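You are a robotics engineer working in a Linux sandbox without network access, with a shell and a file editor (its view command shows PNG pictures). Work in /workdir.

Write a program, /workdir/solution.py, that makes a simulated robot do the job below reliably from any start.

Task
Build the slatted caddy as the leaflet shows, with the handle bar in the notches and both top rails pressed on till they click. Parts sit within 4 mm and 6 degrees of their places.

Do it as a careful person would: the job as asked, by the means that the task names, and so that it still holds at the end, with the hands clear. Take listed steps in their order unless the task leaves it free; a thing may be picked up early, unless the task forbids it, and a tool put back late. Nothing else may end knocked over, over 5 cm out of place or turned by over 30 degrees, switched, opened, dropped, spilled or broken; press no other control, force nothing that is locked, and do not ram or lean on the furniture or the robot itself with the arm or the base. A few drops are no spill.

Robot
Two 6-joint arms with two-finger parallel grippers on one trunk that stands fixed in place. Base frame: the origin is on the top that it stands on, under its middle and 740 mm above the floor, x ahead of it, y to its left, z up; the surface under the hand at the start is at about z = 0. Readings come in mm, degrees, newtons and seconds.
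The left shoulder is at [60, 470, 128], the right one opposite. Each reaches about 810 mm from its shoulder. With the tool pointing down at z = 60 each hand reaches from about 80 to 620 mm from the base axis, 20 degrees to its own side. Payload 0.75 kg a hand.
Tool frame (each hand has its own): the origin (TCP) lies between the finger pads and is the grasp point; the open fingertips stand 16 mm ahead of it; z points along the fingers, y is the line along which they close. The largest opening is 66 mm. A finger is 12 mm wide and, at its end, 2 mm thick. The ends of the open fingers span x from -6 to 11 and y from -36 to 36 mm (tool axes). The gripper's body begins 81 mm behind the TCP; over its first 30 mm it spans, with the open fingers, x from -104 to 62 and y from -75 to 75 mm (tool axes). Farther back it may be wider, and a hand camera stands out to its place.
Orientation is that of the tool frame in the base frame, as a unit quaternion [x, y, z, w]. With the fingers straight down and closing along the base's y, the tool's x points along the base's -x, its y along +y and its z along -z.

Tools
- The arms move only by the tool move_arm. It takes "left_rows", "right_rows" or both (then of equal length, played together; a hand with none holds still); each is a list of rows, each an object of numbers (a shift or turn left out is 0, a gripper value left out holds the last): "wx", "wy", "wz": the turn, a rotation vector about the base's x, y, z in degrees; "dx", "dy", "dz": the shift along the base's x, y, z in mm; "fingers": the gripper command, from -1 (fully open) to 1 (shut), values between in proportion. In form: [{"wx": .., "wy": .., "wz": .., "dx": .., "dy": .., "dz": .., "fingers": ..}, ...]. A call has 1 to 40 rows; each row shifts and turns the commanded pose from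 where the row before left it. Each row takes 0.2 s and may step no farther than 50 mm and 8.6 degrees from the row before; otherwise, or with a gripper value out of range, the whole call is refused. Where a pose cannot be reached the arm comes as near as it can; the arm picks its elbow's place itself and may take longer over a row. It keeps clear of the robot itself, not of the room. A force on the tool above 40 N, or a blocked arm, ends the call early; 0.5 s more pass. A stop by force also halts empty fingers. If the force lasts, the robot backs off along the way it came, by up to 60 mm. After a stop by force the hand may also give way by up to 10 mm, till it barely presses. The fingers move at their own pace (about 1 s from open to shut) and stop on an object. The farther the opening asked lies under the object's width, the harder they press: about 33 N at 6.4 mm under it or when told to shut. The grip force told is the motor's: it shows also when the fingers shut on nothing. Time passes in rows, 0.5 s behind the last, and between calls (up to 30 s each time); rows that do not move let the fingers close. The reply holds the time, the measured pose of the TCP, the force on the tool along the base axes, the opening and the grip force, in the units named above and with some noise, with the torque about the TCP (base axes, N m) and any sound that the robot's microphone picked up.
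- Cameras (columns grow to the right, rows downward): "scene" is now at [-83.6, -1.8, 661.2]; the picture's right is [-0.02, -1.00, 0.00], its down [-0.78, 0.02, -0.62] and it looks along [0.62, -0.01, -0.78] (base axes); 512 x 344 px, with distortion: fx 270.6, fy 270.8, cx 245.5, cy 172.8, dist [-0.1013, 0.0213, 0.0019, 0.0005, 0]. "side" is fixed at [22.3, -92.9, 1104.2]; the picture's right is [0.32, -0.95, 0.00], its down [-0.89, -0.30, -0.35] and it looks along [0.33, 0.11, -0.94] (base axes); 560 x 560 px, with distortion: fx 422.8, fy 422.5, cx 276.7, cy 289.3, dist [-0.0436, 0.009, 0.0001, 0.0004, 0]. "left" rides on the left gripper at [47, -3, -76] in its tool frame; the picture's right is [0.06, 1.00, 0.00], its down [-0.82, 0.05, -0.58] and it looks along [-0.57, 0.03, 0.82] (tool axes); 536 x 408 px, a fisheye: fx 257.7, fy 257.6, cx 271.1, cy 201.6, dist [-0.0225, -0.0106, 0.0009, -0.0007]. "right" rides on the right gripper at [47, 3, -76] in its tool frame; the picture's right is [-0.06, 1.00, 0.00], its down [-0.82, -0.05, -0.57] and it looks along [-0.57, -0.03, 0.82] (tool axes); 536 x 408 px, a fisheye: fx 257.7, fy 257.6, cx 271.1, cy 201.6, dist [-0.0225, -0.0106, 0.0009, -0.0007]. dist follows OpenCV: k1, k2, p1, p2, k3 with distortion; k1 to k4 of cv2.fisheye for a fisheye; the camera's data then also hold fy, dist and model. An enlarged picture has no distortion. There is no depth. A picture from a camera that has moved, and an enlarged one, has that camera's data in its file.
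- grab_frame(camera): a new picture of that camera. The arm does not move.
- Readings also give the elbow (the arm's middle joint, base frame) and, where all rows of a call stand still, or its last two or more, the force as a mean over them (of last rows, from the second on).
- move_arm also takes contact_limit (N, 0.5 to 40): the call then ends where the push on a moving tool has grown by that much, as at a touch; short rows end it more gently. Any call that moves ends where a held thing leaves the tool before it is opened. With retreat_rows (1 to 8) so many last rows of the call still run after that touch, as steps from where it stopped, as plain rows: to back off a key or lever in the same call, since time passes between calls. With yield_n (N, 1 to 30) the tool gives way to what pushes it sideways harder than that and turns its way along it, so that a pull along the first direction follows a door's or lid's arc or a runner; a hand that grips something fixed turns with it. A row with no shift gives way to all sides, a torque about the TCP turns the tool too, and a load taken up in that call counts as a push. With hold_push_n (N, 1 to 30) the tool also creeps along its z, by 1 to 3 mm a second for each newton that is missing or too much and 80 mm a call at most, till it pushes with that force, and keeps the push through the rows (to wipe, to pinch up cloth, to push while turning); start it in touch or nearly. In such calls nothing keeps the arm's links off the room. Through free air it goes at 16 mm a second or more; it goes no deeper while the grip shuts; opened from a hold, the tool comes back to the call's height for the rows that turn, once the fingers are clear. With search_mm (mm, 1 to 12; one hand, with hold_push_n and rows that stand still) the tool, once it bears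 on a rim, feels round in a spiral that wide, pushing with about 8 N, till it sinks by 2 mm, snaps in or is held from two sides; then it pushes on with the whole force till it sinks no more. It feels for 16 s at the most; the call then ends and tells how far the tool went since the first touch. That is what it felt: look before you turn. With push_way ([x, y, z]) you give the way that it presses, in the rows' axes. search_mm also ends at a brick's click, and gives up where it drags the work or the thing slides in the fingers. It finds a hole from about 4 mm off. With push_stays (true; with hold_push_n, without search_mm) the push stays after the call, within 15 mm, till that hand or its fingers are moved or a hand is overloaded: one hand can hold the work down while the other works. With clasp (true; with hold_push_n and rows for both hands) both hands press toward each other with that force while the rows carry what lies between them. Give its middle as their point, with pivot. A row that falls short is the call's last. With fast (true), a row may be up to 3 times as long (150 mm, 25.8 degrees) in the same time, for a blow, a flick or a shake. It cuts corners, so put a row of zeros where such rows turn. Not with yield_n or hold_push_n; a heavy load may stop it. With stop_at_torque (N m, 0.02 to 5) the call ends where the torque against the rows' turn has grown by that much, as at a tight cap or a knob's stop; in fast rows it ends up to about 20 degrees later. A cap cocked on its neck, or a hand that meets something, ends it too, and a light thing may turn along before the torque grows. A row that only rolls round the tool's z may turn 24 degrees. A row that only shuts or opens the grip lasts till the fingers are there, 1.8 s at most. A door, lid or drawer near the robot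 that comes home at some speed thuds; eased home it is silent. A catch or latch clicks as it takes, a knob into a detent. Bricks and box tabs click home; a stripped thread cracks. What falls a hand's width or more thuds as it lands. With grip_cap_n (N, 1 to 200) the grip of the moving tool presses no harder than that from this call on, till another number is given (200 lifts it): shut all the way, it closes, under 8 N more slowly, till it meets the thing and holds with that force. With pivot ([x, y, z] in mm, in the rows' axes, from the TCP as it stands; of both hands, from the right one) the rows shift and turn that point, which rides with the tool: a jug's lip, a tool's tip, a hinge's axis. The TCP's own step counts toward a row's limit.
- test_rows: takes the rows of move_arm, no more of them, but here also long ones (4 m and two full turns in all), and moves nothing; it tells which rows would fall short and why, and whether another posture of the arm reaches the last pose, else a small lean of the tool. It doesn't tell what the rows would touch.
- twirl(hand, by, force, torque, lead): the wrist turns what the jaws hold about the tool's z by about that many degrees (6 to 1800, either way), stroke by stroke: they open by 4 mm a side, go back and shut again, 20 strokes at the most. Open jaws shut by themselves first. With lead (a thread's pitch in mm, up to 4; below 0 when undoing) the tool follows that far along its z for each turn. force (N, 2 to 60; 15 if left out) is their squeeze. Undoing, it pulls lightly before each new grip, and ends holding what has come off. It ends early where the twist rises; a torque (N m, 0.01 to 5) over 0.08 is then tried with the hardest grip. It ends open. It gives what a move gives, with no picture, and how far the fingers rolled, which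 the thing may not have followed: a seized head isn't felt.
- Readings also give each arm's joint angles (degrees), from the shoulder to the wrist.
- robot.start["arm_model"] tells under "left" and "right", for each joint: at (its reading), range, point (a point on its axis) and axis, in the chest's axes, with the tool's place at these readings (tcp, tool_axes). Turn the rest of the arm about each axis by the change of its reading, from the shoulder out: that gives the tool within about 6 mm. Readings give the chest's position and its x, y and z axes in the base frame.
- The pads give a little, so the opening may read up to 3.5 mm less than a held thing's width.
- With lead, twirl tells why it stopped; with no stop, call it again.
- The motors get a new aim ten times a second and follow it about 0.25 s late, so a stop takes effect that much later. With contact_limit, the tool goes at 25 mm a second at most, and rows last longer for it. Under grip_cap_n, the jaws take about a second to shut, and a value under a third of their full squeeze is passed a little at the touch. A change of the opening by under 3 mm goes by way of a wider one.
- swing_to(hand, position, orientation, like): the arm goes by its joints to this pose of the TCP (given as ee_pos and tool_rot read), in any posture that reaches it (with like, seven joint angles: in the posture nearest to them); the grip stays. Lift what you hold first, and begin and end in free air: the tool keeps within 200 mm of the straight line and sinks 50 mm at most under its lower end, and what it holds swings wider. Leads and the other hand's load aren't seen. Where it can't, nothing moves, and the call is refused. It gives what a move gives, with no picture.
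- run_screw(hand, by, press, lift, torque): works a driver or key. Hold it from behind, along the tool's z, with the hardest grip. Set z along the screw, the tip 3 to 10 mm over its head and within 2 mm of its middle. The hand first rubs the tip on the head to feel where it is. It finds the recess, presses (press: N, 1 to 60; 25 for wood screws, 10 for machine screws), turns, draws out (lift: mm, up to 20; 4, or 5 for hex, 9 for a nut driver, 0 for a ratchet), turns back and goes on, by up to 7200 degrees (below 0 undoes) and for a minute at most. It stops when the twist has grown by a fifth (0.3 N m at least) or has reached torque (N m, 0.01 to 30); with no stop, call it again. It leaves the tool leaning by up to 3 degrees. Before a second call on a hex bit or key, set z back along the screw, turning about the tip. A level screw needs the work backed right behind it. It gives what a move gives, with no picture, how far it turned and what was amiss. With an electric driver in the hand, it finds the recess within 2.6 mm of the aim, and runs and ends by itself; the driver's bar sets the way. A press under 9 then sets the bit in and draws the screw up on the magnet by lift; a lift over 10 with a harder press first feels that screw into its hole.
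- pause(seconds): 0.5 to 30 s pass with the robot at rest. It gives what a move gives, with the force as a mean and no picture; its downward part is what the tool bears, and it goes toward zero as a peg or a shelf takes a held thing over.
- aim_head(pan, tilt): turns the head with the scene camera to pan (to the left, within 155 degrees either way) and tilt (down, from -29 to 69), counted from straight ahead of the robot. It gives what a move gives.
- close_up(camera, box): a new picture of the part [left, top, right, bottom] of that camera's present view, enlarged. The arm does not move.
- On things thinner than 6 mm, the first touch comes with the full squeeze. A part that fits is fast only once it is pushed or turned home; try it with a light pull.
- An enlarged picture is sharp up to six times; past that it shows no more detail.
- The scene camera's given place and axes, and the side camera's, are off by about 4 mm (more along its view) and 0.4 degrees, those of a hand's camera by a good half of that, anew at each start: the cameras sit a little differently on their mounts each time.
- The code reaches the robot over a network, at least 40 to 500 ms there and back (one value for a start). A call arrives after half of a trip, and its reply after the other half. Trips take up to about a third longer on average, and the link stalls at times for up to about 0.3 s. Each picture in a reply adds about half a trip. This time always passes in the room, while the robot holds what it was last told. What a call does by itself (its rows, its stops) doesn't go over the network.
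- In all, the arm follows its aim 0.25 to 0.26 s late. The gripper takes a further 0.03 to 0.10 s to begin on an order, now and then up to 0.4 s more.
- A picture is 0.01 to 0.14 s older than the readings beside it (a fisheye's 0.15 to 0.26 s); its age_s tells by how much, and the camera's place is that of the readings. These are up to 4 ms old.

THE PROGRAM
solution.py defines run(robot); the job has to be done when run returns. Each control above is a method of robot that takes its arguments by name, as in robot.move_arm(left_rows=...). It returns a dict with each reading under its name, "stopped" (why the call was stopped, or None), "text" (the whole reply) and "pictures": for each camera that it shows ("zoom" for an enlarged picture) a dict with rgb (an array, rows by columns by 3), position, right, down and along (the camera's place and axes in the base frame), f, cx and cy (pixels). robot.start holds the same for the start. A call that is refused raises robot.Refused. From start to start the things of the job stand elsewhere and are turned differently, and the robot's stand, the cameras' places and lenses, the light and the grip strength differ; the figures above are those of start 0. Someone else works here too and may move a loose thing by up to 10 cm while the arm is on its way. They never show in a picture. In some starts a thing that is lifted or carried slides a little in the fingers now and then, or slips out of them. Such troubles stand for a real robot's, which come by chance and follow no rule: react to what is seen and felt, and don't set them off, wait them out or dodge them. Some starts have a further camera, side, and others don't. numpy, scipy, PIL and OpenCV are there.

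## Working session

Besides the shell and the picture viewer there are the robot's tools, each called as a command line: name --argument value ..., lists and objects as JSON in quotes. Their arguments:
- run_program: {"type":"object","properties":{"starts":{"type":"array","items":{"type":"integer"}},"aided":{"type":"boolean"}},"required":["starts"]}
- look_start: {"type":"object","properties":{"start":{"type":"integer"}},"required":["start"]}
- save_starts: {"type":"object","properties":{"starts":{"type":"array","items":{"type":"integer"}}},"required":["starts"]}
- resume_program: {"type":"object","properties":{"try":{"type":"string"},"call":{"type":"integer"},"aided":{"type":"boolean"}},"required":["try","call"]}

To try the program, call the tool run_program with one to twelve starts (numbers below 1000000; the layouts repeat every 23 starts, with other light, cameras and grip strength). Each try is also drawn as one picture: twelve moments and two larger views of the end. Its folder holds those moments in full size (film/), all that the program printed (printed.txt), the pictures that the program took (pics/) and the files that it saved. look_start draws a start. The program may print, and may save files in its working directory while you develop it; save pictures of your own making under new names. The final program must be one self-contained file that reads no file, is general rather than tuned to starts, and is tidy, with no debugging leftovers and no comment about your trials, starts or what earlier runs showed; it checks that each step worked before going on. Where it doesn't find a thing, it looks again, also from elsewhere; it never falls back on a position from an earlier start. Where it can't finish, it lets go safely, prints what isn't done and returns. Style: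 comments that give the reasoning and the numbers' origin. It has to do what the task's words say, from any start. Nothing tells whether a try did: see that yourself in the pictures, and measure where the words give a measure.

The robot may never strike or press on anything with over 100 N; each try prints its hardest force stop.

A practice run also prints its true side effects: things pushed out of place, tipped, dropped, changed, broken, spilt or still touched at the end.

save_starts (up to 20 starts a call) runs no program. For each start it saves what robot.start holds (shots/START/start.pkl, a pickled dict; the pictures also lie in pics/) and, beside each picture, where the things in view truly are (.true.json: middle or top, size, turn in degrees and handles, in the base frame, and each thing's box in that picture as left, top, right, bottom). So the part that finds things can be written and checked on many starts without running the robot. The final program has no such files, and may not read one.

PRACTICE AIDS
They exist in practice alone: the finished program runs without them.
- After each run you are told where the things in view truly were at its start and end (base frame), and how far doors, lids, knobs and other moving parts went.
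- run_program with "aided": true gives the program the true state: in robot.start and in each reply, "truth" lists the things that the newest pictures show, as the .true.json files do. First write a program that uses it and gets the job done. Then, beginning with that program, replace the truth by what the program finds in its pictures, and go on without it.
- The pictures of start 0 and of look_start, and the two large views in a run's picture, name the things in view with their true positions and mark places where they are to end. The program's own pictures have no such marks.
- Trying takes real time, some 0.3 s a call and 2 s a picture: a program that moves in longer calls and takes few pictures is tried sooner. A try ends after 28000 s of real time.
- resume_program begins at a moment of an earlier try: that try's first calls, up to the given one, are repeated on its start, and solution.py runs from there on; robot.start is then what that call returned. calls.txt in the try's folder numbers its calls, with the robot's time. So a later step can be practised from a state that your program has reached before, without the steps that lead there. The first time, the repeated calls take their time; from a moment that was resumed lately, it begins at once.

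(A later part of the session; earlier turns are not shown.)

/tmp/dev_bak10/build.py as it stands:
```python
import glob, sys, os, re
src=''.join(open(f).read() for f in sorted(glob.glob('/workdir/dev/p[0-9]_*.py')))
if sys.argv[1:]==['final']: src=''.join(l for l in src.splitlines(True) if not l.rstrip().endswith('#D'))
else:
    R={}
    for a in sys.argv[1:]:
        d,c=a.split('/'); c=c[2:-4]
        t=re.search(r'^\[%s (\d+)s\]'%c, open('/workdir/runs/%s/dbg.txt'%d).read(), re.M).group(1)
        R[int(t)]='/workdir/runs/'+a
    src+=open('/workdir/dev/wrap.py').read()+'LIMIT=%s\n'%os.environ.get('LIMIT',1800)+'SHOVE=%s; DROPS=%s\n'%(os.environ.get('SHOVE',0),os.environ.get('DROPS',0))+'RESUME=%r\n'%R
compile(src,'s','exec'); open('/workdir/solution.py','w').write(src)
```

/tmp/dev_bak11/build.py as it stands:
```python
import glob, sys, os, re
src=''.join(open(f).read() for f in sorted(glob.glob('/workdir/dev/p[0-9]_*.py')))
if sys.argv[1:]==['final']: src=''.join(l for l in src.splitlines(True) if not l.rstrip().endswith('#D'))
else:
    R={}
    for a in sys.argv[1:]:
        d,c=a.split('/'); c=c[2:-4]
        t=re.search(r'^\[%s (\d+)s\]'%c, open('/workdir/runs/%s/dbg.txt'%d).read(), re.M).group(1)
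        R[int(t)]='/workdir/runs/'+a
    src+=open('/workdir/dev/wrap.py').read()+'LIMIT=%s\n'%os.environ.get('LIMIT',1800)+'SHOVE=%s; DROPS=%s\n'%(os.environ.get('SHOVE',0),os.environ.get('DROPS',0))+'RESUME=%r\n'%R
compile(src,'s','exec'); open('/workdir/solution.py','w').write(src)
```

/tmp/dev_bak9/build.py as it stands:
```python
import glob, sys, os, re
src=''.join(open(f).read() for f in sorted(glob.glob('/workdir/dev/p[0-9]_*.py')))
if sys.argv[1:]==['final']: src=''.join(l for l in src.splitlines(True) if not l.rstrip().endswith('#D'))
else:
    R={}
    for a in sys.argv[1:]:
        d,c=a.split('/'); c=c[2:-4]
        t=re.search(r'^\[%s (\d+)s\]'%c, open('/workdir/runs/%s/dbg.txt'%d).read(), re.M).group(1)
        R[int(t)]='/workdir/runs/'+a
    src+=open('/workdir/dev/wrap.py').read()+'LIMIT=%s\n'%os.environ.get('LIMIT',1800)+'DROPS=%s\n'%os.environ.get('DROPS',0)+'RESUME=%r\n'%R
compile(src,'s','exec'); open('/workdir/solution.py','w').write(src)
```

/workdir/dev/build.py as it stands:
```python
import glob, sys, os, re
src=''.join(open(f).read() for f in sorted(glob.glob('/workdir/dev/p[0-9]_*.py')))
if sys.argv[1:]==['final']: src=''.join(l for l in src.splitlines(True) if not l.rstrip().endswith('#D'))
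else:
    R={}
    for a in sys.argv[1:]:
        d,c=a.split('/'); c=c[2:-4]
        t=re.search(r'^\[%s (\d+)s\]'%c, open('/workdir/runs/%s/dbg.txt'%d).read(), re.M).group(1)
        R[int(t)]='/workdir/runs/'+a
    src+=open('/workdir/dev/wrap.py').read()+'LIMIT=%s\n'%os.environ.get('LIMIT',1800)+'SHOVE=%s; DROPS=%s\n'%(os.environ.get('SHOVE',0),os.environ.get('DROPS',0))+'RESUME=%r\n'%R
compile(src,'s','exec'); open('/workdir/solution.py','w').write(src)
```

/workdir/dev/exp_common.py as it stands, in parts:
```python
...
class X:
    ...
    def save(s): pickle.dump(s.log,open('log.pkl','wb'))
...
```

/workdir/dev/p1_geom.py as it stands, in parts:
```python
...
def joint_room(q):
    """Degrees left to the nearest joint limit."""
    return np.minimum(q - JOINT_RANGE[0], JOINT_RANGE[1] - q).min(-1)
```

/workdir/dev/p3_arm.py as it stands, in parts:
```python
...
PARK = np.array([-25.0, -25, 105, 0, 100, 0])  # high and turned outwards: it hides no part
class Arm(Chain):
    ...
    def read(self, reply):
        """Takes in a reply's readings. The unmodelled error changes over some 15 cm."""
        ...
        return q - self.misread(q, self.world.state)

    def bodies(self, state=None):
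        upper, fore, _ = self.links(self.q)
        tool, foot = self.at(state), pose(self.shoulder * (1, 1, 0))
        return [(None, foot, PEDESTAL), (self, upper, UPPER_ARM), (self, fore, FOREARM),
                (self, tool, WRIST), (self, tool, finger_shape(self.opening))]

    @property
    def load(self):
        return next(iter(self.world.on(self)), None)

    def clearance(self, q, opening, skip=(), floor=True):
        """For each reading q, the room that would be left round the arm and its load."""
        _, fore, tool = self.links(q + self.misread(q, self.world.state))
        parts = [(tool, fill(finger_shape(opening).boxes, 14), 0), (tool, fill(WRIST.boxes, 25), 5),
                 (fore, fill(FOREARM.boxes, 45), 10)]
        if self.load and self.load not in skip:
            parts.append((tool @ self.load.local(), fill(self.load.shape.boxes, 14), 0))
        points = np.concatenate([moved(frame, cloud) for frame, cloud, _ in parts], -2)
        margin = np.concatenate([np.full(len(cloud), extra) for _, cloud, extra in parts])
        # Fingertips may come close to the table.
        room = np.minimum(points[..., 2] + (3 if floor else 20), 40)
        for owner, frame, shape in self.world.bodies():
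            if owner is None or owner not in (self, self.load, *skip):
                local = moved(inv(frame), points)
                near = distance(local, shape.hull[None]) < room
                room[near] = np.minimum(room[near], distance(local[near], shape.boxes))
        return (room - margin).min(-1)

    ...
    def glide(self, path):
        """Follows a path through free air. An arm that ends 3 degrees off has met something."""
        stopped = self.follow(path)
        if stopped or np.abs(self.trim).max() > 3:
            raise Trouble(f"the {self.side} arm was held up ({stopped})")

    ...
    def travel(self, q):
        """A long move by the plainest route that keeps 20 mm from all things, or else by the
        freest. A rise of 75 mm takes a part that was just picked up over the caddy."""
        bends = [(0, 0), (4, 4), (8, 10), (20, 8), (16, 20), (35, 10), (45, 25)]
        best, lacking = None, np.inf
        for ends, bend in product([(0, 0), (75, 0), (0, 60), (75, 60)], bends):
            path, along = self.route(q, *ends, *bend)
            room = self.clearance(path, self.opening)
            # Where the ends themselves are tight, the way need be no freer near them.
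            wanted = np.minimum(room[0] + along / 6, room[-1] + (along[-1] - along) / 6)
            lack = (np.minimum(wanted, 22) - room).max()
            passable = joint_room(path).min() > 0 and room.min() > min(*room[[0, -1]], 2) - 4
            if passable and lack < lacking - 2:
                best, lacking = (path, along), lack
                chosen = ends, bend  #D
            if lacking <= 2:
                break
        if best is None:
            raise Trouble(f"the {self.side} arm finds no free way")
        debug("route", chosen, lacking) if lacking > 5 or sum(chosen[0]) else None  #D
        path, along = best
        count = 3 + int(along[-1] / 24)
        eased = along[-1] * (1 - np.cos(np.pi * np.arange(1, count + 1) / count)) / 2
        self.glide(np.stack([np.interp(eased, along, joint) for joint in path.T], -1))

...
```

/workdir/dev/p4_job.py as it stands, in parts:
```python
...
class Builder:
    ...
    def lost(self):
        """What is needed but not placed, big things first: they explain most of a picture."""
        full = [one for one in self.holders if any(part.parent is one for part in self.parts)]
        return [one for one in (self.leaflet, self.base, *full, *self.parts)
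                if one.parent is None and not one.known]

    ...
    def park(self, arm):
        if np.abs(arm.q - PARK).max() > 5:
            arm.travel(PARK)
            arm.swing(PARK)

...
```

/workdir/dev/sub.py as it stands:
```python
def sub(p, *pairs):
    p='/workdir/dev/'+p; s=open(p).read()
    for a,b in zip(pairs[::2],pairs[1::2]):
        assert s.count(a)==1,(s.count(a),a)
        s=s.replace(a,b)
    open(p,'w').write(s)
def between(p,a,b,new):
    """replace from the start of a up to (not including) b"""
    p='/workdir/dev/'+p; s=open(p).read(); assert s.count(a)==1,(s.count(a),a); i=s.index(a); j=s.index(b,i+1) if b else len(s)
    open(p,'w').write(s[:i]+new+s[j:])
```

```bash
cd /workdir && python - <<'E'
exec(open('/workdir/dev/sub.py').read())
sub('p3_arm.py',
'''            passable = joint_room(path).min() > 0 and room.min() > min(*room[[0, -1]], 2) - 4
''','''            passable = all(spare.min() > min(spare[0], spare[-1], 3) - 4
                           for spare in (room, joint_room(path)))
''',
'''    def clearance(self, q, opening, skip=(), floor=True):
''','''    @property
    def parked(self):
        return np.abs(self.q - PARK).max() < 2

    def clearance(self, q, opening, skip=(), floor=True):
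''',
'''        """Follows a path through free air. An arm that ends 3 degrees off has met something."""
''','''        """Follows a path through free air. Sag and friction leave a joint up to 1.5 degrees
        off; at 3 it has met something, or count of the command has been lost."""
''')
sub('p4_job.py',
'''        if np.abs(arm.q - PARK).max() > 5:
            arm.travel(PARK)
''','''        if not arm.parked:
            arm.travel(PARK)
''',
'''            if np.abs(arm.q - PARK).max() > 5:
                arm.goal''','''            if not arm.parked:
                arm.goal''')
E
python dev/trreg.py 030_start247 033_start17 033_start20 2>&1 | head -8
python - <<'E'
# how far from PARK does an arm rest after its parking swing?
exec(open('/workdir/dev/load.py').read())
d=[]
for f in glob.glob('/workdir/runs/03[0-6]*/mv.txt'):
    for l in open(f):
        m=json.loads(l); e=np.abs(np.array(m['q0'])-PARK).max()
        if e<5: d.append(e)
print(len(d),np.percentile(d,[50,90,99,100]))
E
```

```text
030_start247 336 route ((75, 0), (4, 4)) 5.171563129683211
/033_start17 514 route ((75, 0), (4, 4)) 5.051596127937795
/033_start20 477 route ((75, 0), (0, 0)) 5.960292772174029
103 rows 27.485436893203882 t 0.2249514563106796
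-7 -3 033_start20 477 right top rail 38 2.6
-1 -1 033_start17 429 left handle bar 35 2.89
0 0 033_start20 359 right top rail 15 0.16
3 3 033_start20 486 left None 27 0.05
545 [0.27 0.54 0.63 0.74]
```

```bash
cd /workdir && python dev/build.py final && awk 'length>100' solution.py | head && tail -6 solution.py && wc -l solution.py && diff /tmp/final_034.py solution.py
```

```text
def run(robot):
    builder = Builder(robot)
    for arm in builder.arms:
        arm.swing(PARK)
    builder.build()
2155 solution.py
920a921,924
>     @property
>     def parked(self):
>         return np.abs(self.q - PARK).max() < 2
> 
1007c1011,1012
<         """Follows a path through free air. An arm that ends 3 degrees off has met something."""
---
>         """Follows a path through free air. Sag and friction leave a joint up to 1.5 degrees
>         off; at 3 it has met something, or count of the command has been lost."""
1039c1044,1045
<             passable = joint_room(path).min() > 0 and room.min() > min(*room[[0, -1]], 2) - 4
---
>             passable = all(spare.min() > min(spare[0], spare[-1], 3) - 4
>                            for spare in (room, joint_room(path)))
1809c1815
<         if np.abs(arm.q - PARK).max() > 5:
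---
>         if not arm.parked:
2089c2095
<             if np.abs(arm.q - PARK).max() > 5:
---
>             if not arm.parked:
```

run_program --starts '[288,289,290,291,292,293,294,295,296,297,298,309]'

```text
start 288: the program ran to its end; ended at 895 s after 459 calls; force stops 0; side effects: none; picture: runs/038_start288/film.png
truly, at the start (base frame, mm): caddy base middle [295.0, -19.0, 59.0], turned 78.0 degrees; long side slat middle [219.0, 226.0, 31.0], turned -83.0 degrees; plain end slat middle [368.0, -276.0, 31.0], turned -90.0 degrees; long side slat middle [270.0, 232.0, 31.0], turned -83.0 degrees; plain end slat middle [316.0, -276.0, 31.0], turned -90.0 degrees; long side slat middle [322.0, 238.0, 31.0], turned -83.0 degrees; notched end slat middle [264.0, -275.0, 31.0], turned -90.0 degrees; long side slat middle [374.0, 244.0, 31.0], turned -83.0 degrees; notched end slat middle [212.0, -275.0, 31.0], turned -90.0 degrees; handle bar middle [528.0, 323.0, 9.0], turned -165.0 degrees; top rail middle [251.0, -402.0, 8.0], turned -84.0 degrees; top rail middle [232.0, -540.0, 8.0], turned -121.0 degrees; slat holder middle [296.0, 235.0, 10.0], turned -83.0 degrees; leaflet middle [573.0, -28.0, 133.0], turned -88.0 degrees; slat holder middle [290.0, -276.0, 10.0], turned -90.0 degrees
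truly, at the end (base frame, mm): caddy base middle [198.0, -44.0, 59.0], turned 115.0 degrees; long side slat middle [254.0, -18.0, 39.0], turned 115.0 degrees; plain end slat middle [156.0, 47.0, 39.0], turned 26.0 degrees; long side slat middle [142.0, -70.0, 39.0], turned 115.0 degrees; plain end slat middle [242.0, -134.0, 39.0], turned -154.0 degrees; long side slat middle [142.0, -72.0, 84.0], turned 115.0 degrees; notched end slat middle [156.0, 47.0, 84.0], turned 25.0 degrees; long side slat middle [254.0, -18.0, 84.0], turned 115.0 degrees; notched end slat middle [242.0, -135.0, 84.0], turned -155.0 degrees; handle bar middle [199.0, -44.0, 97.0], turned 115.0 degrees; top rail middle [242.0, -137.0, 114.0], turned 116.0 degrees; top rail middle [154.0, 49.0, 114.0], turned -65.0 degrees; slat holder middle [290.0, -276.0, 10.0], turned -90.0 degrees; slat holder middle [296.0, 235.0, 10.0], turned -83.0 degrees
Setback: the long slat has slipped out of the fingers.
Setback: the top rail is not where it was.
The caddy is built.

start 289: the program ran to its end; ended at 763 s after 374 calls; force stops 0; side effects: none; picture: runs/038_start289/film.png
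truly, at the start (base frame, mm): caddy base middle [215.0, 0.0, 59.0], turned -49.0 degrees; long side slat middle [160.0, 309.0, 31.0], turned -114.0 degrees; plain end slat middle [309.0, -224.0, 31.0], turned -88.0 degrees; long side slat middle [207.0, 288.0, 31.0], turned -114.0 degrees; plain end slat middle [257.0, -225.0, 31.0], turned -88.0 degrees; long side slat middle [255.0, 267.0, 31.0], turned -114.0 degrees; notched end slat middle [205.0, -227.0, 31.0], turned -88.0 degrees; long side slat middle [303.0, 246.0, 31.0], turned -114.0 degrees; notched end slat middle [153.0, -229.0, 31.0], turned -88.0 degrees; handle bar middle [498.0, 380.0, 9.0], turned 71.0 degrees; top rail middle [450.0, -323.0, 8.0], turned 7.0 degrees; top rail middle [300.0, -414.0, 8.0], turned -64.0 degrees; leaflet middle [541.0, -1.0, 133.0], turned -97.0 degrees; slat holder middle [231.0, -226.0, 10.0], turned -88.0 degrees; slat holder middle [231.0, 278.0, 10.0], turned -114.0 degrees
truly, at the end (base frame, mm): caddy base middle [214.0, 1.0, 59.0], turned -49.0 degrees; long side slat middle [261.0, 41.0, 39.0], turned 131.0 degrees; plain end slat middle [148.0, 77.0, 39.0], turned 41.0 degrees; long side slat middle [168.0, -41.0, 39.0], turned 131.0 degrees; plain end slat middle [280.0, -74.0, 39.0], turned -139.0 degrees; long side slat middle [261.0, 42.0, 84.0], turned 131.0 degrees; notched end slat middle [148.0, 77.0, 84.0], turned 41.0 degrees; long side slat middle [168.0, -41.0, 84.0], turned 131.0 degrees; notched end slat middle [279.0, -75.0, 84.0], turned -139.0 degrees; handle bar middle [214.0, 0.0, 97.0], turned 131.0 degrees; top rail middle [147.0, 79.0, 114.0], turned 131.0 degrees; top rail middle [282.0, -77.0, 114.0], turned 131.0 degrees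; slat holder middle [231.0, 278.0, 10.0], turned -114.0 degrees; slat holder middle [231.0, -226.0, 10.0], turned -88.0 degrees
The caddy is built.

start 290: the program ran to its end; ended at 863 s after 396 calls; force stops 0; side effects: none; picture: runs/038_start290/film.png
truly, at the start (base frame, mm): caddy base middle [235.0, -89.0, 59.0], turned 123.0 degrees; long side slat middle [151.0, 179.0, 31.0], turned -88.0 degrees; plain end slat middle [353.0, -320.0, 31.0], turned -91.0 degrees; long side slat middle [203.0, 180.0, 31.0], turned -88.0 degrees; plain end slat middle [301.0, -319.0, 31.0], turned -91.0 degrees; long side slat middle [255.0, 182.0, 31.0], turned -88.0 degrees; notched end slat middle [249.0, -318.0, 31.0], turned -91.0 degrees; long side slat middle [307.0, 183.0, 31.0], turned -88.0 degrees; notched end slat middle [197.0, -317.0, 31.0], turned -91.0 degrees; handle bar middle [370.0, 189.0, 9.0], turned 94.0 degrees; top rail middle [307.0, -428.0, 8.0], turned -83.0 degrees; top rail middle [333.0, -539.0, 8.0], turned 125.0 degrees; slat holder middle [229.0, 181.0, 10.0], turned -88.0 degrees; slat holder middle [275.0, -319.0, 10.0], turned -91.0 degrees; leaflet middle [585.0, -139.0, 133.0], turned -91.0 degrees
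truly, at the end (base frame, mm): caddy base middle [206.0, -60.0, 59.0], turned 117.0 degrees; long side slat middle [261.0, -33.0, 39.0], turned 117.0 degrees; plain end slat middle [160.0, 30.0, 39.0], turned 28.0 degrees; long side slat middle [151.0, -90.0, 39.0], turned -63.0 degrees; plain end slat middle [251.0, -149.0, 39.0], turned -153.0 degrees; long side slat middle [260.0, -30.0, 84.0], turned -63.0 degrees; notched end slat middle [252.0, -149.0, 84.0], turned -153.0 degrees; long side slat middle [151.0, -89.0, 84.0], turned -63.0 degrees; notched end slat middle [160.0, 30.0, 84.0], turned 27.0 degrees; handle bar middle [207.0, -60.0, 97.0], turned 117.0 degrees; top rail middle [158.0, 32.0, 114.0], turned -62.0 degrees; top rail middle [253.0, -151.0, 114.0], turned -62.0 degrees; slat holder middle [275.0, -319.0, 10.0], turned -91.0 degrees
Setback: the top rail is not where it was.
The caddy is built.

start 291: the program ran to its end; ended at 701 s after 383 calls; force stops 0; side effects: none; picture: runs/038_start291/film.png
truly, at the start (base frame, mm): caddy base middle [196.0, 30.0, 59.0], turned 12.0 degrees; long side slat middle [172.0, 246.0, 31.0], turned -77.0 degrees; plain end slat middle [416.0, -193.0, 31.0], turned -90.0 degrees; long side slat middle [222.0, 257.0, 31.0], turned -77.0 degrees; plain end slat middle [364.0, -193.0, 31.0], turned -90.0 degrees; long side slat middle [273.0, 269.0, 31.0], turned -77.0 degrees; notched end slat middle [312.0, -194.0, 31.0], turned -90.0 degrees; long side slat middle [324.0, 281.0, 31.0], turned -77.0 degrees; notched end slat middle [260.0, -194.0, 31.0], turned -90.0 degrees; handle bar middle [488.0, 318.0, 9.0], turned -67.0 degrees; top rail middle [385.0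, -332.0, 8.0], turned -79.0 degrees; top rail middle [343.0, -451.0, 8.0], turned 57.0 degrees; slat holder middle [248.0, 263.0, 10.0], turned -77.0 degrees; slat holder middle [338.0, -193.0, 10.0], turned -90.0 degrees
truly, at the end (base frame, mm): caddy base middle [222.0, 7.0, 59.0], turned -33.0 degrees; long side slat middle [257.0, 58.0, 39.0], turned 148.0 degrees; plain end slat middle [138.0, 62.0, 39.0], turned 58.0 degrees; long side slat middle [189.0, -46.0, 39.0], turned 148.0 degrees; plain end slat middle [306.0, -46.0, 39.0], turned -123.0 degrees; long side slat middle [256.0, 58.0, 84.0], turned -33.0 degrees; notched end slat middle [137.0, 61.0, 84.0], turned -123.0 degrees; long side slat middle [189.0, -47.0, 84.0], turned -33.0 degrees; notched end slat middle [306.0, -48.0, 84.0], turned -123.0 degrees; handle bar middle [221.0, 6.0, 97.0], turned -33.0 degrees; top rail middle [135.0, 62.0, 114.0], turned 148.0 degrees; top rail middle [309.0, -49.0, 114.0], turned 148.0 degrees; slat holder middle [248.0, 263.0, 10.0], turned -77.0 degrees
The caddy is built.

start 292: the program ran to its end; ended at 916 s after 410 calls; force stops 0; side effects: none; picture: runs/038_start292/film.png
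truly, at the start (base frame, mm): caddy base middle [213.0, -37.0, 59.0], turned 9.0 degrees; long side slat middle [174.0, 211.0, 31.0], turned -106.0 degrees; plain end slat middle [378.0, -263.0, 31.0], turned -80.0 degrees; long side slat middle [224.0, 196.0, 31.0], turned -106.0 degrees; plain end slat middle [326.0, -272.0, 31.0], turned -80.0 degrees; long side slat middle [274.0, 181.0, 31.0], turned -106.0 degrees; notched end slat middle [275.0, -282.0, 31.0], turned -80.0 degrees; long side slat middle [324.0, 167.0, 31.0], turned -106.0 degrees; notched end slat middle [224.0, -291.0, 31.0], turned -80.0 degrees; handle bar middle [435.0, -60.0, 9.0], turned 98.0 degrees; top rail middle [485.0, -391.0, 8.0], turned 175.0 degrees; top rail middle [345.0, -471.0, 8.0], turned 124.0 degrees; slat holder middle [301.0, -277.0, 10.0], turned -80.0 degrees; slat holder middle [249.0, 189.0, 10.0], turned -106.0 degrees; leaflet middle [621.0, 37.0, 133.0], turned -93.0 degrees
truly, at the end (base frame, mm): caddy base middle [200.0, -48.0, 59.0], turned -58.0 degrees; long side slat middle [253.0, -17.0, 39.0], turned 122.0 degrees; plain end slat middle [147.0, 37.0, 39.0], turned -148.0 degrees; long side slat middle [148.0, -82.0, 39.0], turned -58.0 degrees; plain end slat middle [253.0, -134.0, 39.0], turned 32.0 degrees; long side slat middle [253.0, -16.0, 84.0], turned -58.0 degrees; notched end slat middle [254.0, -133.0, 84.0], turned 33.0 degrees; long side slat middle [148.0, -83.0, 84.0], turned -58.0 degrees; notched end slat middle [146.0, 36.0, 84.0], turned 32.0 degrees; handle bar middle [200.0, -47.0, 97.0], turned -57.0 degrees; top rail middle [145.0, 39.0, 114.0], turned -58.0 degrees; top rail middle [255.0, -136.0, 114.0], turned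 123.0 degrees; slat holder middle [301.0, -277.0, 10.0], turned -80.0 degrees
Setback: the handle bar has slipped out of the fingers.
The caddy is built.

start 293: the program ran to its end; ended at 695 s after 368 calls; force stops 0; side effects: none; picture: runs/038_start293/film.png
truly, at the start (base frame, mm): caddy base middle [237.0, -36.0, 59.0], turned -42.0 degrees; long side slat middle [145.0, 210.0, 31.0], turned -75.0 degrees; plain end slat middle [376.0, -263.0, 31.0], turned -90.0 degrees; long side slat middle [195.0, 223.0, 31.0], turned -75.0 degrees; plain end slat middle [324.0, -263.0, 31.0], turned -90.0 degrees; long side slat middle [245.0, 237.0, 31.0], turned -75.0 degrees; notched end slat middle [272.0, -263.0, 31.0], turned -90.0 degrees; long side slat middle [296.0, 250.0, 31.0], turned -75.0 degrees; notched end slat middle [220.0, -262.0, 31.0], turned -90.0 degrees; handle bar middle [485.0, 267.0, 9.0], turned 16.0 degrees; top rail middle [422.0, -75.0, 8.0], turned -1.0 degrees; top rail middle [370.0, -401.0, 8.0], turned 101.0 degrees; slat holder middle [220.0, 230.0, 10.0], turned -75.0 degrees; slat holder middle [298.0, -263.0, 10.0], turned -90.0 degrees; leaflet middle [606.0, -36.0, 133.0], turned -85.0 degrees
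truly, at the end (base frame, mm): caddy base middle [237.0, -37.0, 59.0], turned -41.0 degrees; long side slat middle [279.0, 8.0, 39.0], turned -41.0 degrees; plain end slat middle [163.0, 30.0, 39.0], turned 49.0 degrees; long side slat middle [197.0, -85.0, 39.0], turned -41.0 degrees; plain end slat middle [313.0, -104.0, 39.0], turned -131.0 degrees; long side slat middle [279.0, 8.0, 84.0], turned -41.0 degrees; notched end slat middle [312.0, -104.0, 84.0], turned -132.0 degrees; long side slat middle [195.0, -83.0, 84.0], turned 139.0 degrees; notched end slat middle [162.0, 30.0, 84.0], turned 49.0 degrees; handle bar middle [237.0, -37.0, 97.0], turned 139.0 degrees; top rail middle [160.0, 31.0, 114.0], turned -41.0 degrees; top rail middle [315.0, -105.0, 114.0], turned 139.0 degrees; slat holder middle [297.0, -263.0, 10.0], turned -91.0 degrees; slat holder middle [221.0, 230.0, 10.0], turned -76.0 degrees
The caddy is built.

start 294: the program ran to its end; ended at 753 s after 383 calls; force stops 0; side effects: none; picture: runs/038_start294/film.png
truly, at the start (base frame, mm): caddy base middle [197.0, -47.0, 59.0], turned 6.0 degrees; long side slat middle [107.0, 253.0, 31.0], turned -122.0 degrees; plain end slat middle [366.0, -269.0, 31.0], turned -85.0 degrees; long side slat middle [151.0, 225.0, 31.0], turned -122.0 degrees; plain end slat middle [314.0, -273.0, 31.0], turned -85.0 degrees; long side slat middle [196.0, 198.0, 31.0], turned -122.0 degrees; notched end slat middle [262.0, -278.0, 31.0], turned -85.0 degrees; long side slat middle [240.0, 170.0, 31.0], turned -122.0 degrees; notched end slat middle [211.0, -282.0, 31.0], turned -85.0 degrees; handle bar middle [421.0, 233.0, 9.0], turned 18.0 degrees; top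 rail middle [325.0, -370.0, 8.0], turned -92.0 degrees; top rail middle [288.0, -522.0, 8.0], turned 65.0 degrees; leaflet middle [566.0, -58.0, 133.0], turned -85.0 degrees; slat holder middle [288.0, -275.0, 10.0], turned -85.0 degrees; slat holder middle [173.0, 212.0, 10.0], turned -122.0 degrees
truly, at the end (base frame, mm): caddy base middle [210.0, -71.0, 59.0], turned -61.0 degrees; long side slat middle [264.0, -41.0, 39.0], turned 118.0 degrees; plain end slat middle [163.0, 17.0, 39.0], turned 29.0 degrees; long side slat middle [156.0, -102.0, 39.0], turned 119.0 degrees; plain end slat middle [259.0, -158.0, 39.0], turned 29.0 degrees; long side slat middle [265.0, -43.0, 84.0], turned 119.0 degrees; notched end slat middle [162.0, 17.0, 84.0], turned -151.0 degrees; long side slat middle [156.0, -101.0, 84.0], turned 118.0 degrees; notched end slat middle [258.0, -160.0, 84.0], turned 28.0 degrees; handle bar middle [209.0, -72.0, 97.0], turned 119.0 degrees; top rail middle [260.0, -162.0, 114.0], turned -61.0 degrees; top rail middle [161.0, 19.0, 114.0], turned -61.0 degrees; slat holder middle [288.0, -275.0, 10.0], turned -85.0 degrees
The caddy is built.

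start 295: the program ran to its end; ended at 1050 s after 462 calls; force stops 0; side effects: none; picture: runs/038_start295/film.png
truly, at the start (base frame, mm): caddy base middle [263.0, -34.0, 59.0], turned -99.0 degrees; long side slat middle [162.0, 252.0, 31.0], turned -95.0 degrees; plain end slat middle [314.0, -279.0, 31.0], turned -100.0 degrees; long side slat middle [214.0, 247.0, 31.0], turned -95.0 degrees; plain end slat middle [262.0, -270.0, 31.0], turned -100.0 degrees; long side slat middle [265.0, 242.0, 31.0], turned -95.0 degrees; notched end slat middle [211.0, -261.0, 31.0], turned -100.0 degrees; long side slat middle [317.0, 237.0, 31.0], turned -95.0 degrees; notched end slat middle [160.0, -251.0, 31.0], turned -100.0 degrees; handle bar middle [456.0, 225.0, 9.0], turned -122.0 degrees; top rail middle [327.0, -400.0, 8.0], turned -75.0 degrees; top rail middle [256.0, -505.0, 8.0], turned 100.0 degrees; slat holder middle [239.0, 245.0, 10.0], turned -95.0 degrees; leaflet middle [567.0, -121.0, 133.0], turned -93.0 degrees; slat holder middle [237.0, -265.0, 10.0], turned -100.0 degrees
truly, at the end (base frame, mm): caddy base middle [213.0, -36.0, 59.0], turned -61.0 degrees; long side slat middle [268.0, -7.0, 39.0], turned 119.0 degrees; plain end slat middle [166.0, 53.0, 39.0], turned 29.0 degrees; long side slat middle [159.0, -67.0, 39.0], turned 119.0 degrees; plain end slat middle [262.0, -123.0, 39.0], turned -151.0 degrees; long side slat middle [268.0, -6.0, 84.0], turned 119.0 degrees; notched end slat middle [165.0, 53.0, 84.0], turned 29.0 degrees; long side slat middle [159.0, -67.0, 84.0], turned 119.0 degrees; notched end slat middle [261.0, -124.0, 84.0], turned -151.0 degrees; handle bar middle [214.0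, -37.0, 97.0], turned -61.0 degrees; top rail middle [164.0, 55.0, 114.0], turned 119.0 degrees; top rail middle [263.0, -126.0, 114.0], turned -61.0 degrees; slat holder middle [236.0, -265.0, 10.0], turned -100.0 degrees; slat holder middle [240.0, 245.0, 10.0], turned -95.0 degrees
Setback: the end slat has slipped in the fingers.
The caddy is built.

start 296: the program ran to its end; ended at 775 s after 411 calls; force stops 0; side effects: none; picture: runs/038_start296/film.png
truly, at the start (base frame, mm): caddy base middle [202.0, 8.0, 59.0], turned -79.0 degrees; long side slat middle [205.0, 262.0, 31.0], turned -85.0 degrees; plain end slat middle [391.0, -261.0, 31.0], turned -68.0 degrees; long side slat middle [257.0, 266.0, 31.0], turned -85.0 degrees; plain end slat middle [343.0, -281.0, 31.0], turned -68.0 degrees; long side slat middle [309.0, 271.0, 31.0], turned -85.0 degrees; notched end slat middle [295.0, -300.0, 31.0], turned -68.0 degrees; long side slat middle [361.0, 275.0, 31.0], turned -85.0 degrees; notched end slat middle [247.0, -320.0, 31.0], turned -68.0 degrees; handle bar middle [538.0, 295.0, 9.0], turned 85.0 degrees; top rail middle [275.0, -546.0, 8.0], turned -83.0 degrees; top rail middle [221.0, -431.0, 8.0], turned -95.0 degrees; slat holder middle [283.0, 269.0, 10.0], turned -85.0 degrees; leaflet middle [595.0, -125.0, 133.0], turned -84.0 degrees; slat holder middle [319.0, -290.0, 10.0], turned -68.0 degrees
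truly, at the end (base frame, mm): caddy base middle [202.0, -32.0, 59.0], turned -56.0 degrees; long side slat middle [254.0, 1.0, 39.0], turned 124.0 degrees; plain end slat middle [147.0, 53.0, 39.0], turned 34.0 degrees; long side slat middle [150.0, -67.0, 39.0], turned 123.0 degrees; plain end slat middle [258.0, -114.0, 39.0], turned -146.0 degrees; long side slat middle [254.0, 1.0, 84.0], turned 124.0 degrees; notched end slat middle [146.0, 51.0, 84.0], turned -147.0 degrees; long side slat middle [150.0, -67.0, 84.0], turned 123.0 degrees; notched end slat middle [256.0, -116.0, 84.0], turned -146.0 degrees; handle bar middle [201.0, -33.0, 97.0], turned 123.0 degrees; top rail middle [145.0, 54.0, 114.0], turned 124.0 degrees; top rail middle [259.0, -118.0, 114.0], turned 124.0 degrees; slat holder middle [319.0, -291.0, 10.0], turned -68.0 degrees; slat holder middle [283.0, 269.0, 10.0], turned -85.0 degrees
The caddy is built.

start 297: the program ran to its end; ended at 876 s after 430 calls; force stops 0; side effects: none; picture: runs/038_start297/film.png
truly, at the start (base frame, mm): caddy base middle [338.0, -10.0, 59.0], turned -91.0 degrees; long side slat middle [126.0, 257.0, 31.0], turned -99.0 degrees; plain end slat middle [303.0, -218.0, 31.0], turned -94.0 degrees; long side slat middle [177.0, 249.0, 31.0], turned -99.0 degrees; plain end slat middle [251.0, -214.0, 31.0], turned -94.0 degrees; long side slat middle [228.0, 240.0, 31.0], turned -99.0 degrees; notched end slat middle [199.0, -210.0, 31.0], turned -94.0 degrees; long side slat middle [280.0, 232.0, 31.0], turned -99.0 degrees; notched end slat middle [147.0, -206.0, 31.0], turned -94.0 degrees; handle bar middle [420.0, 317.0, 9.0], turned 141.0 degrees; top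 rail middle [210.0, -327.0, 8.0], turned 94.0 degrees; top rail middle [433.0, -415.0, 8.0], turned -162.0 degrees; slat holder middle [225.0, -212.0, 10.0], turned -94.0 degrees; slat holder middle [203.0, 244.0, 10.0], turned -99.0 degrees; leaflet middle [609.0, -50.0, 133.0], turned -93.0 degrees
truly, at the end (base frame, mm): caddy base middle [234.0, -19.0, 59.0], turned -38.0 degrees; long side slat middle [273.0, 28.0, 39.0], turned 142.0 degrees; plain end slat middle [154.0, 42.0, 39.0], turned 53.0 degrees; long side slat middle [196.0, -69.0, 39.0], turned 142.0 degrees; plain end slat middle [312.0, -82.0, 39.0], turned -128.0 degrees; long side slat middle [273.0, 28.0, 84.0], turned 142.0 degrees; notched end slat middle [155.0, 43.0, 84.0], turned 52.0 degrees; long side slat middle [195.0, -68.0, 84.0], turned 142.0 degrees; notched end slat middle [313.0, -81.0, 84.0], turned 52.0 degrees; handle bar middle [234.0, -19.0, 97.0], turned 142.0 degrees; top rail middle [315.0, -82.0, 114.0], turned -38.0 degrees; top rail middle [153.0, 44.0, 114.0], turned -38.0 degrees; slat holder middle [203.0, 244.0, 10.0], turned -99.0 degrees; slat holder middle [225.0, -212.0, 10.0], turned -94.0 degrees
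Setback: the base is not where it was.
The caddy is built.

start 298: the program ran to its end; ended at 933 s after 465 calls; force stops 0; side effects: none; picture: runs/038_start298/film.png
truly, at the start (base frame, mm): caddy base middle [255.0, -113.0, 59.0], turned 9.0 degrees; long side slat middle [204.0, 137.0, 31.0], turned -94.0 degrees; plain end slat middle [299.0, -285.0, 31.0], turned -84.0 degrees; long side slat middle [255.0, 133.0, 31.0], turned -94.0 degrees; plain end slat middle [247.0, -290.0, 31.0], turned -84.0 degrees; long side slat middle [307.0, 129.0, 31.0], turned -94.0 degrees; notched end slat middle [195.0, -295.0, 31.0], turned -84.0 degrees; long side slat middle [359.0, 125.0, 31.0], turned -94.0 degrees; notched end slat middle [143.0, -300.0, 31.0], turned -84.0 degrees; handle bar middle [490.0, 180.0, 9.0], turned -86.0 degrees; top rail middle [457.0, -415.0, 8.0], turned 96.0 degrees; top rail middle [239.0, -432.0, 8.0], turned -104.0 degrees; slat holder middle [281.0, 131.0, 10.0], turned -94.0 degrees; slat holder middle [221.0, -292.0, 10.0], turned -84.0 degrees; leaflet middle [602.0, -159.0, 133.0], turned -91.0 degrees
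truly, at the end (base frame, mm): caddy base middle [233.0, -46.0, 59.0], turned -7.0 degrees; long side slat middle [242.0, 14.0, 39.0], turned -7.0 degrees; plain end slat middle [332.0, -60.0, 39.0], turned -97.0 degrees; long side slat middle [226.0, -107.0, 39.0], turned 173.0 degrees; plain end slat middle [134.0, -33.0, 39.0], turned -97.0 degrees; long side slat middle [242.0, 14.0, 84.0], turned -7.0 degrees; notched end slat middle [134.0, -35.0, 84.0], turned 83.0 degrees; long side slat middle [226.0, -107.0, 84.0], turned 173.0 degrees; notched end slat middle [333.0, -59.0, 84.0], turned 83.0 degrees; handle bar middle [233.0, -48.0, 97.0], turned -7.0 degrees; top rail middle [335.0, -59.0, 114.0], turned 173.0 degrees; top rail middle [131.0, -33.0, 114.0], turned 173.0 degrees; slat holder middle [221.0, -292.0, 10.0], turned -84.0 degrees
The caddy is built.

start 309: the program ran to its end; ended at 906 s after 404 calls; force stops 0; side effects: none; picture: runs/038_start309/film.png
truly, at the start (base frame, mm): caddy base middle [187.0, -56.0, 59.0], turned 106.0 degrees; long side slat middle [123.0, 305.0, 31.0], turned -124.0 degrees; plain end slat middle [278.0, -270.0, 31.0], turned -90.0 degrees; long side slat middle [166.0, 276.0, 31.0], turned -124.0 degrees; plain end slat middle [226.0, -270.0, 31.0], turned -90.0 degrees; long side slat middle [209.0, 247.0, 31.0], turned -124.0 degrees; notched end slat middle [174.0, -270.0, 31.0], turned -90.0 degrees; long side slat middle [252.0, 218.0, 31.0], turned -124.0 degrees; notched end slat middle [122.0, -270.0, 31.0], turned -90.0 degrees; handle bar middle [352.0, 205.0, 9.0], turned -89.0 degrees; top rail middle [276.0, -365.0, 8.0], turned -88.0 degrees; top rail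 middle [355.0, -504.0, 8.0], turned -163.0 degrees; leaflet middle [519.0, -85.0, 133.0], turned -90.0 degrees; slat holder middle [187.0, 261.0, 10.0], turned -124.0 degrees; slat holder middle [200.0, -270.0, 10.0], turned -90.0 degrees
truly, at the end (base frame, mm): caddy base middle [187.0, -56.0, 59.0], turned 106.0 degrees; long side slat middle [247.0, -41.0, 39.0], turned 106.0 degrees; plain end slat middle [160.0, 40.0, 39.0], turned -164.0 degrees; long side slat middle [127.0, -74.0, 39.0], turned 106.0 degrees; plain end slat middle [215.0, -152.0, 39.0], turned -164.0 degrees; long side slat middle [247.0, -41.0, 84.0], turned 106.0 degrees; notched end slat middle [160.0, 40.0, 84.0], turned 16.0 degrees; long side slat middle [127.0, -75.0, 84.0], turned 106.0 degrees; notched end slat middle [213.0, -153.0, 84.0], turned -164.0 degrees; handle bar middle [187.0, -57.0, 97.0], turned -75.0 degrees; top rail middle [215.0, -155.0, 114.0], turned 106.0 degrees; top rail middle [159.0, 43.0, 114.0], turned -74.0 degrees; slat holder middle [200.0, -270.0, 10.0], turned -90.0 degrees; slat holder middle [187.0, 261.0, 10.0], turned -124.0 degrees
The caddy is built.
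```

```bash
cd /workdir && cat dev/measure.py && ls runs/038_start288 && cp solution.py /tmp/final_038.py && for d in runs/038_*; do echo "== $d"; cat $d/printed.txt; done
```

```text
# lines: start: base x y yaw | kind x y z yaw; ...   (L long, E plain, N notched, B bar, R rail)
import sys, numpy as np
P={'L':[(0,s*62,z,0) for s in(-1,1) for z in(38.5,83.5)],'E':[(s*100,0,38.5,90) for s in(-1,1)],'N':[(s*100,0,83.5,90) for s in(-1,1)],'B':[(0,0,97.5,0)],'R':[(s*103,0,113.5,0) for s in(-1,1)]}
for l in sys.stdin:
    if not l.strip(): continue
    h,r=l.split('|'); n,bx,by,a=h.replace(':','').split(); bx,by,a=float(bx),float(by),float(a); c,s=np.cos(np.radians(a)),np.sin(np.radians(a)); w=[];used=set();rz=[]
    for p in r.split(';'):
        k,*v=p.split(); x,y,z,t=map(float,v); u=np.array([c*(x-bx)+s*(y-by),-s*(x-bx)+c*(y-by),z])
        i=min(range(len(P[k])),key=lambda i:np.linalg.norm(u-P[k][i][:3])); used.add((k,i))
        w.append((np.linalg.norm(u-P[k][i][:3]),abs((t-a-P[k][i][3]+90)%180-90)))
        if k=='R': rz.append(z)
    print(n,'seats',len(used),'worst %.1f mm %.0f deg'%tuple(np.max(w,0)),'rail z',rz)
calls.txt
film
film.png
pics
printed.txt
solution.py
== runs/038_start288
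Setback: the long slat has slipped out of the fingers.
Setback: the top rail is not where it was.
The caddy is built.
== runs/038_start289
The caddy is built.
== runs/038_start290
Setback: the top rail is not where it was.
The caddy is built.
== runs/038_start291
The caddy is built.
== runs/038_start292
Setback: the handle bar has slipped out of the fingers.
The caddy is built.
== runs/038_start293
The caddy is built.
== runs/038_start294
The caddy is built.
== runs/038_start295
Setback: the end slat has slipped in the fingers.
The caddy is built.
== runs/038_start296
The caddy is built.
== runs/038_start297
Setback: the base is not where it was.
The caddy is built.
== runs/038_start298
The caddy is built.
== runs/038_start309
The caddy is built.
```

View /workdir/runs/038_start288/film.png

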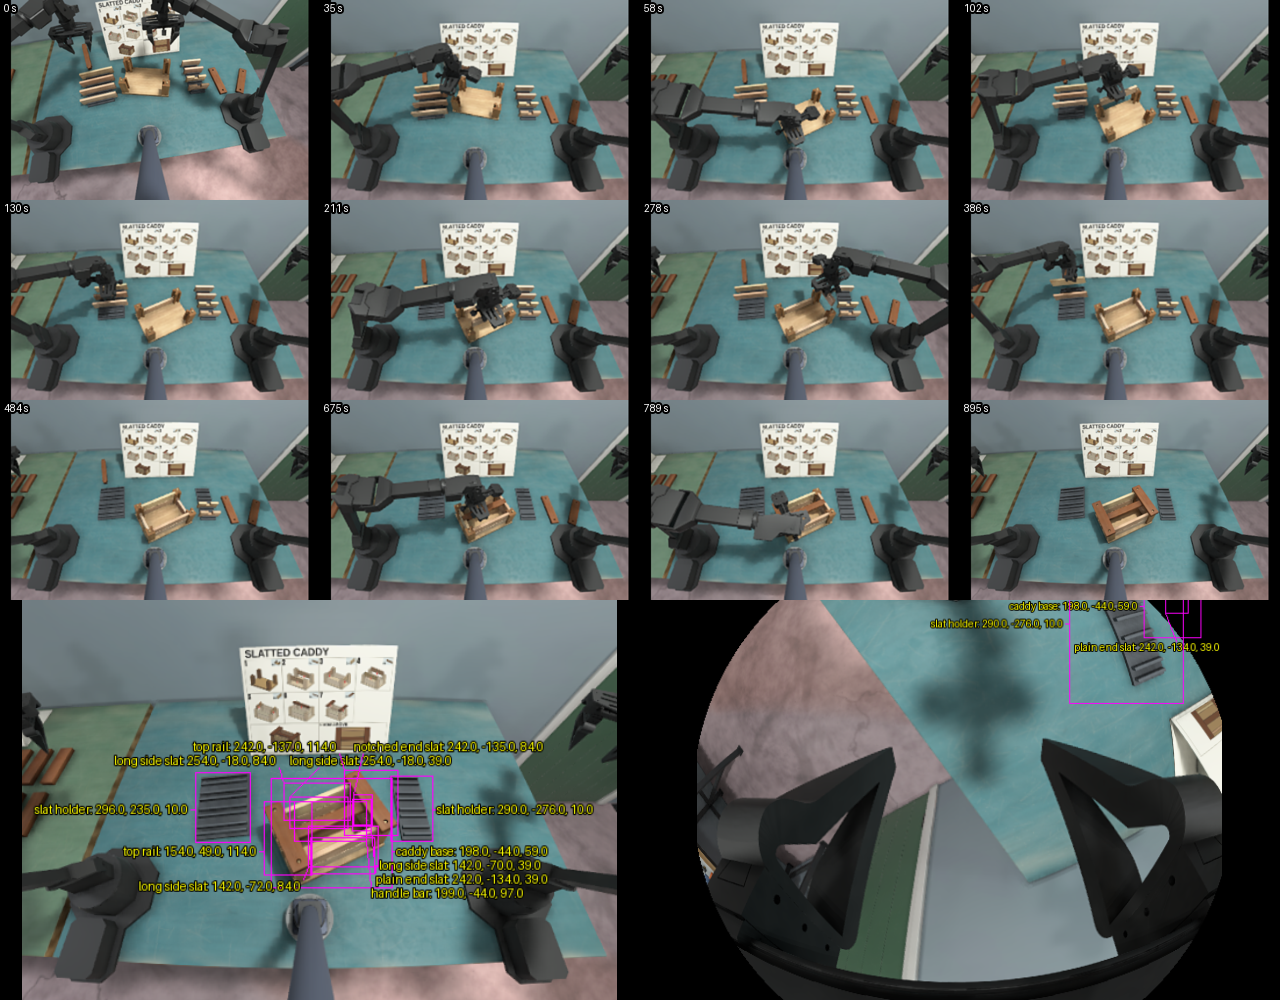

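```bash
cd /workdir && python dev/measure.py <<'EOF'
288: 198 -44 115|L 254 -18 39 115;E 156 47 39 26;L 142 -70 39 115;E 242 -134 39 -154;L 142 -72 84 115;N 156 47 84 25;L 254 -18 84 115;N 242 -135 84 -155;B 199 -44 97 115;R 242 -137 114 116;R 154 49 114 -65
289: 214 1 -49|L 261 41 39 131;E 148 77 39 41;L 168 -41 39 131;E 280 -74 39 -139;L 261 42 84 131;N 148 77 84 41;L 168 -41 84 131;N 279 -75 84 -139;B 214 0 97 131;R 147 79 114 131;R 282 -77 114 131
290: 206 -60 117|L 261 -33 39 117;E 160 30 39 28;L 151 -90 39 -63;E 251 -149 39 -153;L 260 -30 84 -63;N 252 -149 84 -153;L 151 -89 84 -63;N 160 30 84 27;B 207 -60 97 117;R 158 32 114 -62;R 253 -151 114 -62
291: 222 7 -33|L 257 58 39 148;E 138 62 39 58;L 189 -46 39 148;E 306 -46 39 -123;L 256 58 84 -33;N 137 61 84 -123;L 189 -47 84 -33;N 306 -48 84 -123;B 221 6 97 -33;R 135 62 114 148;R 309 -49 114 148
292: 200 -48 -58|L 253 -17 39 122;E 147 37 39 -148;L 148 -82 39 -58;E 253 -134 39 32;L 253 -16 84 -58;N 254 -133 84 33;L 148 -83 84 -58;N 146 36 84 32;B 200 -47 97 -57;R 145 39 114 -58;R 255 -136 114 123
293: 237 -37 -41|L 279 8 39 -41;E 163 30 39 49;L 197 -85 39 -41;E 313 -104 39 -131;L 279 8 84 -41;N 312 -104 84 -132;L 195 -83 84 139;N 162 30 84 49;B 237 -37 97 139;R 160 31 114 -41;R 315 -105 114 139
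294: 210 -71 -61|L 264 -41 39 118;E 163 17 39 29;L 156 -102 39 119;E 259 -158 39 29;L 265 -43 84 119;N 162 17 84 -151;L 156 -101 84 118;N 258 -160 84 28;B 209 -72 97 119;R 260 -162 114 -61;R 161 19 114 -61
295: 213 -36 -61|L 268 -7 39 119;E 166 53 39 29;L 159 -67 39 119;E 262 -123 39 -151;L 268 -6 84 119;N 165 53 84 29;L 159 -67 84 119;N 261 -124 84 -151;B 214 -37 97 -61;R 164 55 114 119;R 263 -126 114 -61
296: 202 -32 -56|L 254 1 39 124;E 147 53 39 34;L 150 -67 39 123;E 258 -114 39 -146;L 254 1 84 124;N 146 51 84 -147;L 150 -67 84 123;N 256 -116 84 -146;B 201 -33 97 123;R 145 54 114 124;R 259 -118 114 124
297: 234 -19 -38|L 273 28 39 142;E 154 42 39 53;L 196 -69 39 142;E 312 -82 39 -128;L 273 28 84 142;N 155 43 84 52;L 195 -68 84 142;N 313 -81 84 52;B 234 -19 97 142;R 315 -82 114 -38;R 153 44 114 -38
298: 233 -46 -7|L 242 14 39 -7;E 332 -60 39 -97;L 226 -107 39 173;E 134 -33 39 -97;L 242 14 84 -7;N 134 -35 84 83;L 226 -107 84 173;N 333 -59 84 83;B 233 -48 97 -7;R 335 -59 114 173;R 131 -33 114 173
309: 187 -56 106|L 247 -41 39 106;E 160 40 39 -164;L 127 -74 39 106;E 215 -152 39 -164;L 247 -41 84 106;N 160 40 84 16;L 127 -75 84 106;N 213 -153 84 -164;B 187 -57 97 -75;R 215 -155 114 106;R 159 43 114 -74
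EOF
python - <<'EOF'
from PIL import Image, ImageDraw
import glob
ds=sorted(glob.glob('/workdir/runs/038_*'))
print(sorted(glob.glob(ds[0]+'/film/*')))
W,H=420,300
out=Image.new('RGB',(W*4,H*3))
for i,d in enumerate(ds):
    fs=sorted(glob.glob(d+'/film/*.png')+glob.glob(d+'/film/*.jpg'))
    f=fs[-1]
    im=Image.open(f).convert('RGB'); w,h=im.size
    c=im.crop((int(w*.28),int(h*.35),int(w*.72),int(h*.35+w*.44*H/W))).resize((W,H),Image.LANCZOS)
    ImageDraw.Draw(c).text((4,4),d[-3:],fill=(255,255,0))
    out.paste(c,((i%4)*W,(i//4)*H))
out.save('/tmp/ends038.png')
EOF
```

```text
288 seats 11 worst 1.9 mm 1 deg rail z [114.0, 114.0]
289 seats 11 worst 1.6 mm 0 deg rail z [114.0, 114.0]
290 seats 11 worst 2.3 mm 1 deg rail z [114.0, 114.0]
291 seats 11 worst 2.2 mm 1 deg rail z [114.0, 114.0]
292 seats 11 worst 2.3 mm 1 deg rail z [114.0, 114.0]
293 seats 11 worst 2.3 mm 1 deg rail z [114.0, 114.0]
294 seats 11 worst 2.3 mm 1 deg rail z [114.0, 114.0]
295 seats 11 worst 2.2 mm 0 deg rail z [114.0, 114.0]
296 seats 11 worst 2.3 mm 1 deg rail z [114.0, 114.0]
297 seats 11 worst 2.1 mm 1 deg rail z [114.0, 114.0]
298 seats 11 worst 2.2 mm 0 deg rail z [114.0, 114.0]
309 seats 11 worst 2.2 mm 1 deg rail z [114.0, 114.0]
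['/workdir/runs/038_start288/film/00_0s.png', '/workdir/runs/038_start288/film/01_35s.png', '/workdir/runs/038_start288/film/02_58s.png', '/workdir/runs/038_start288/film/03_102s.png', '/workdir/runs/038_start288/film/04_130s.png', '/workdir/runs/038_start288/film/05_211s.png', '/workdir/runs/038_start288/film/06_278s.png', '/workdir/runs/038_start288/film/07_386s.png', '/workdir/runs/038_start288/film/08_484s.png', '/workdir/runs/038_start288/film/09_675s.png', '/workdir/runs/038_start288/film/10_789s.png', '/workdir/runs/038_start288/film/11_895s.png']
```

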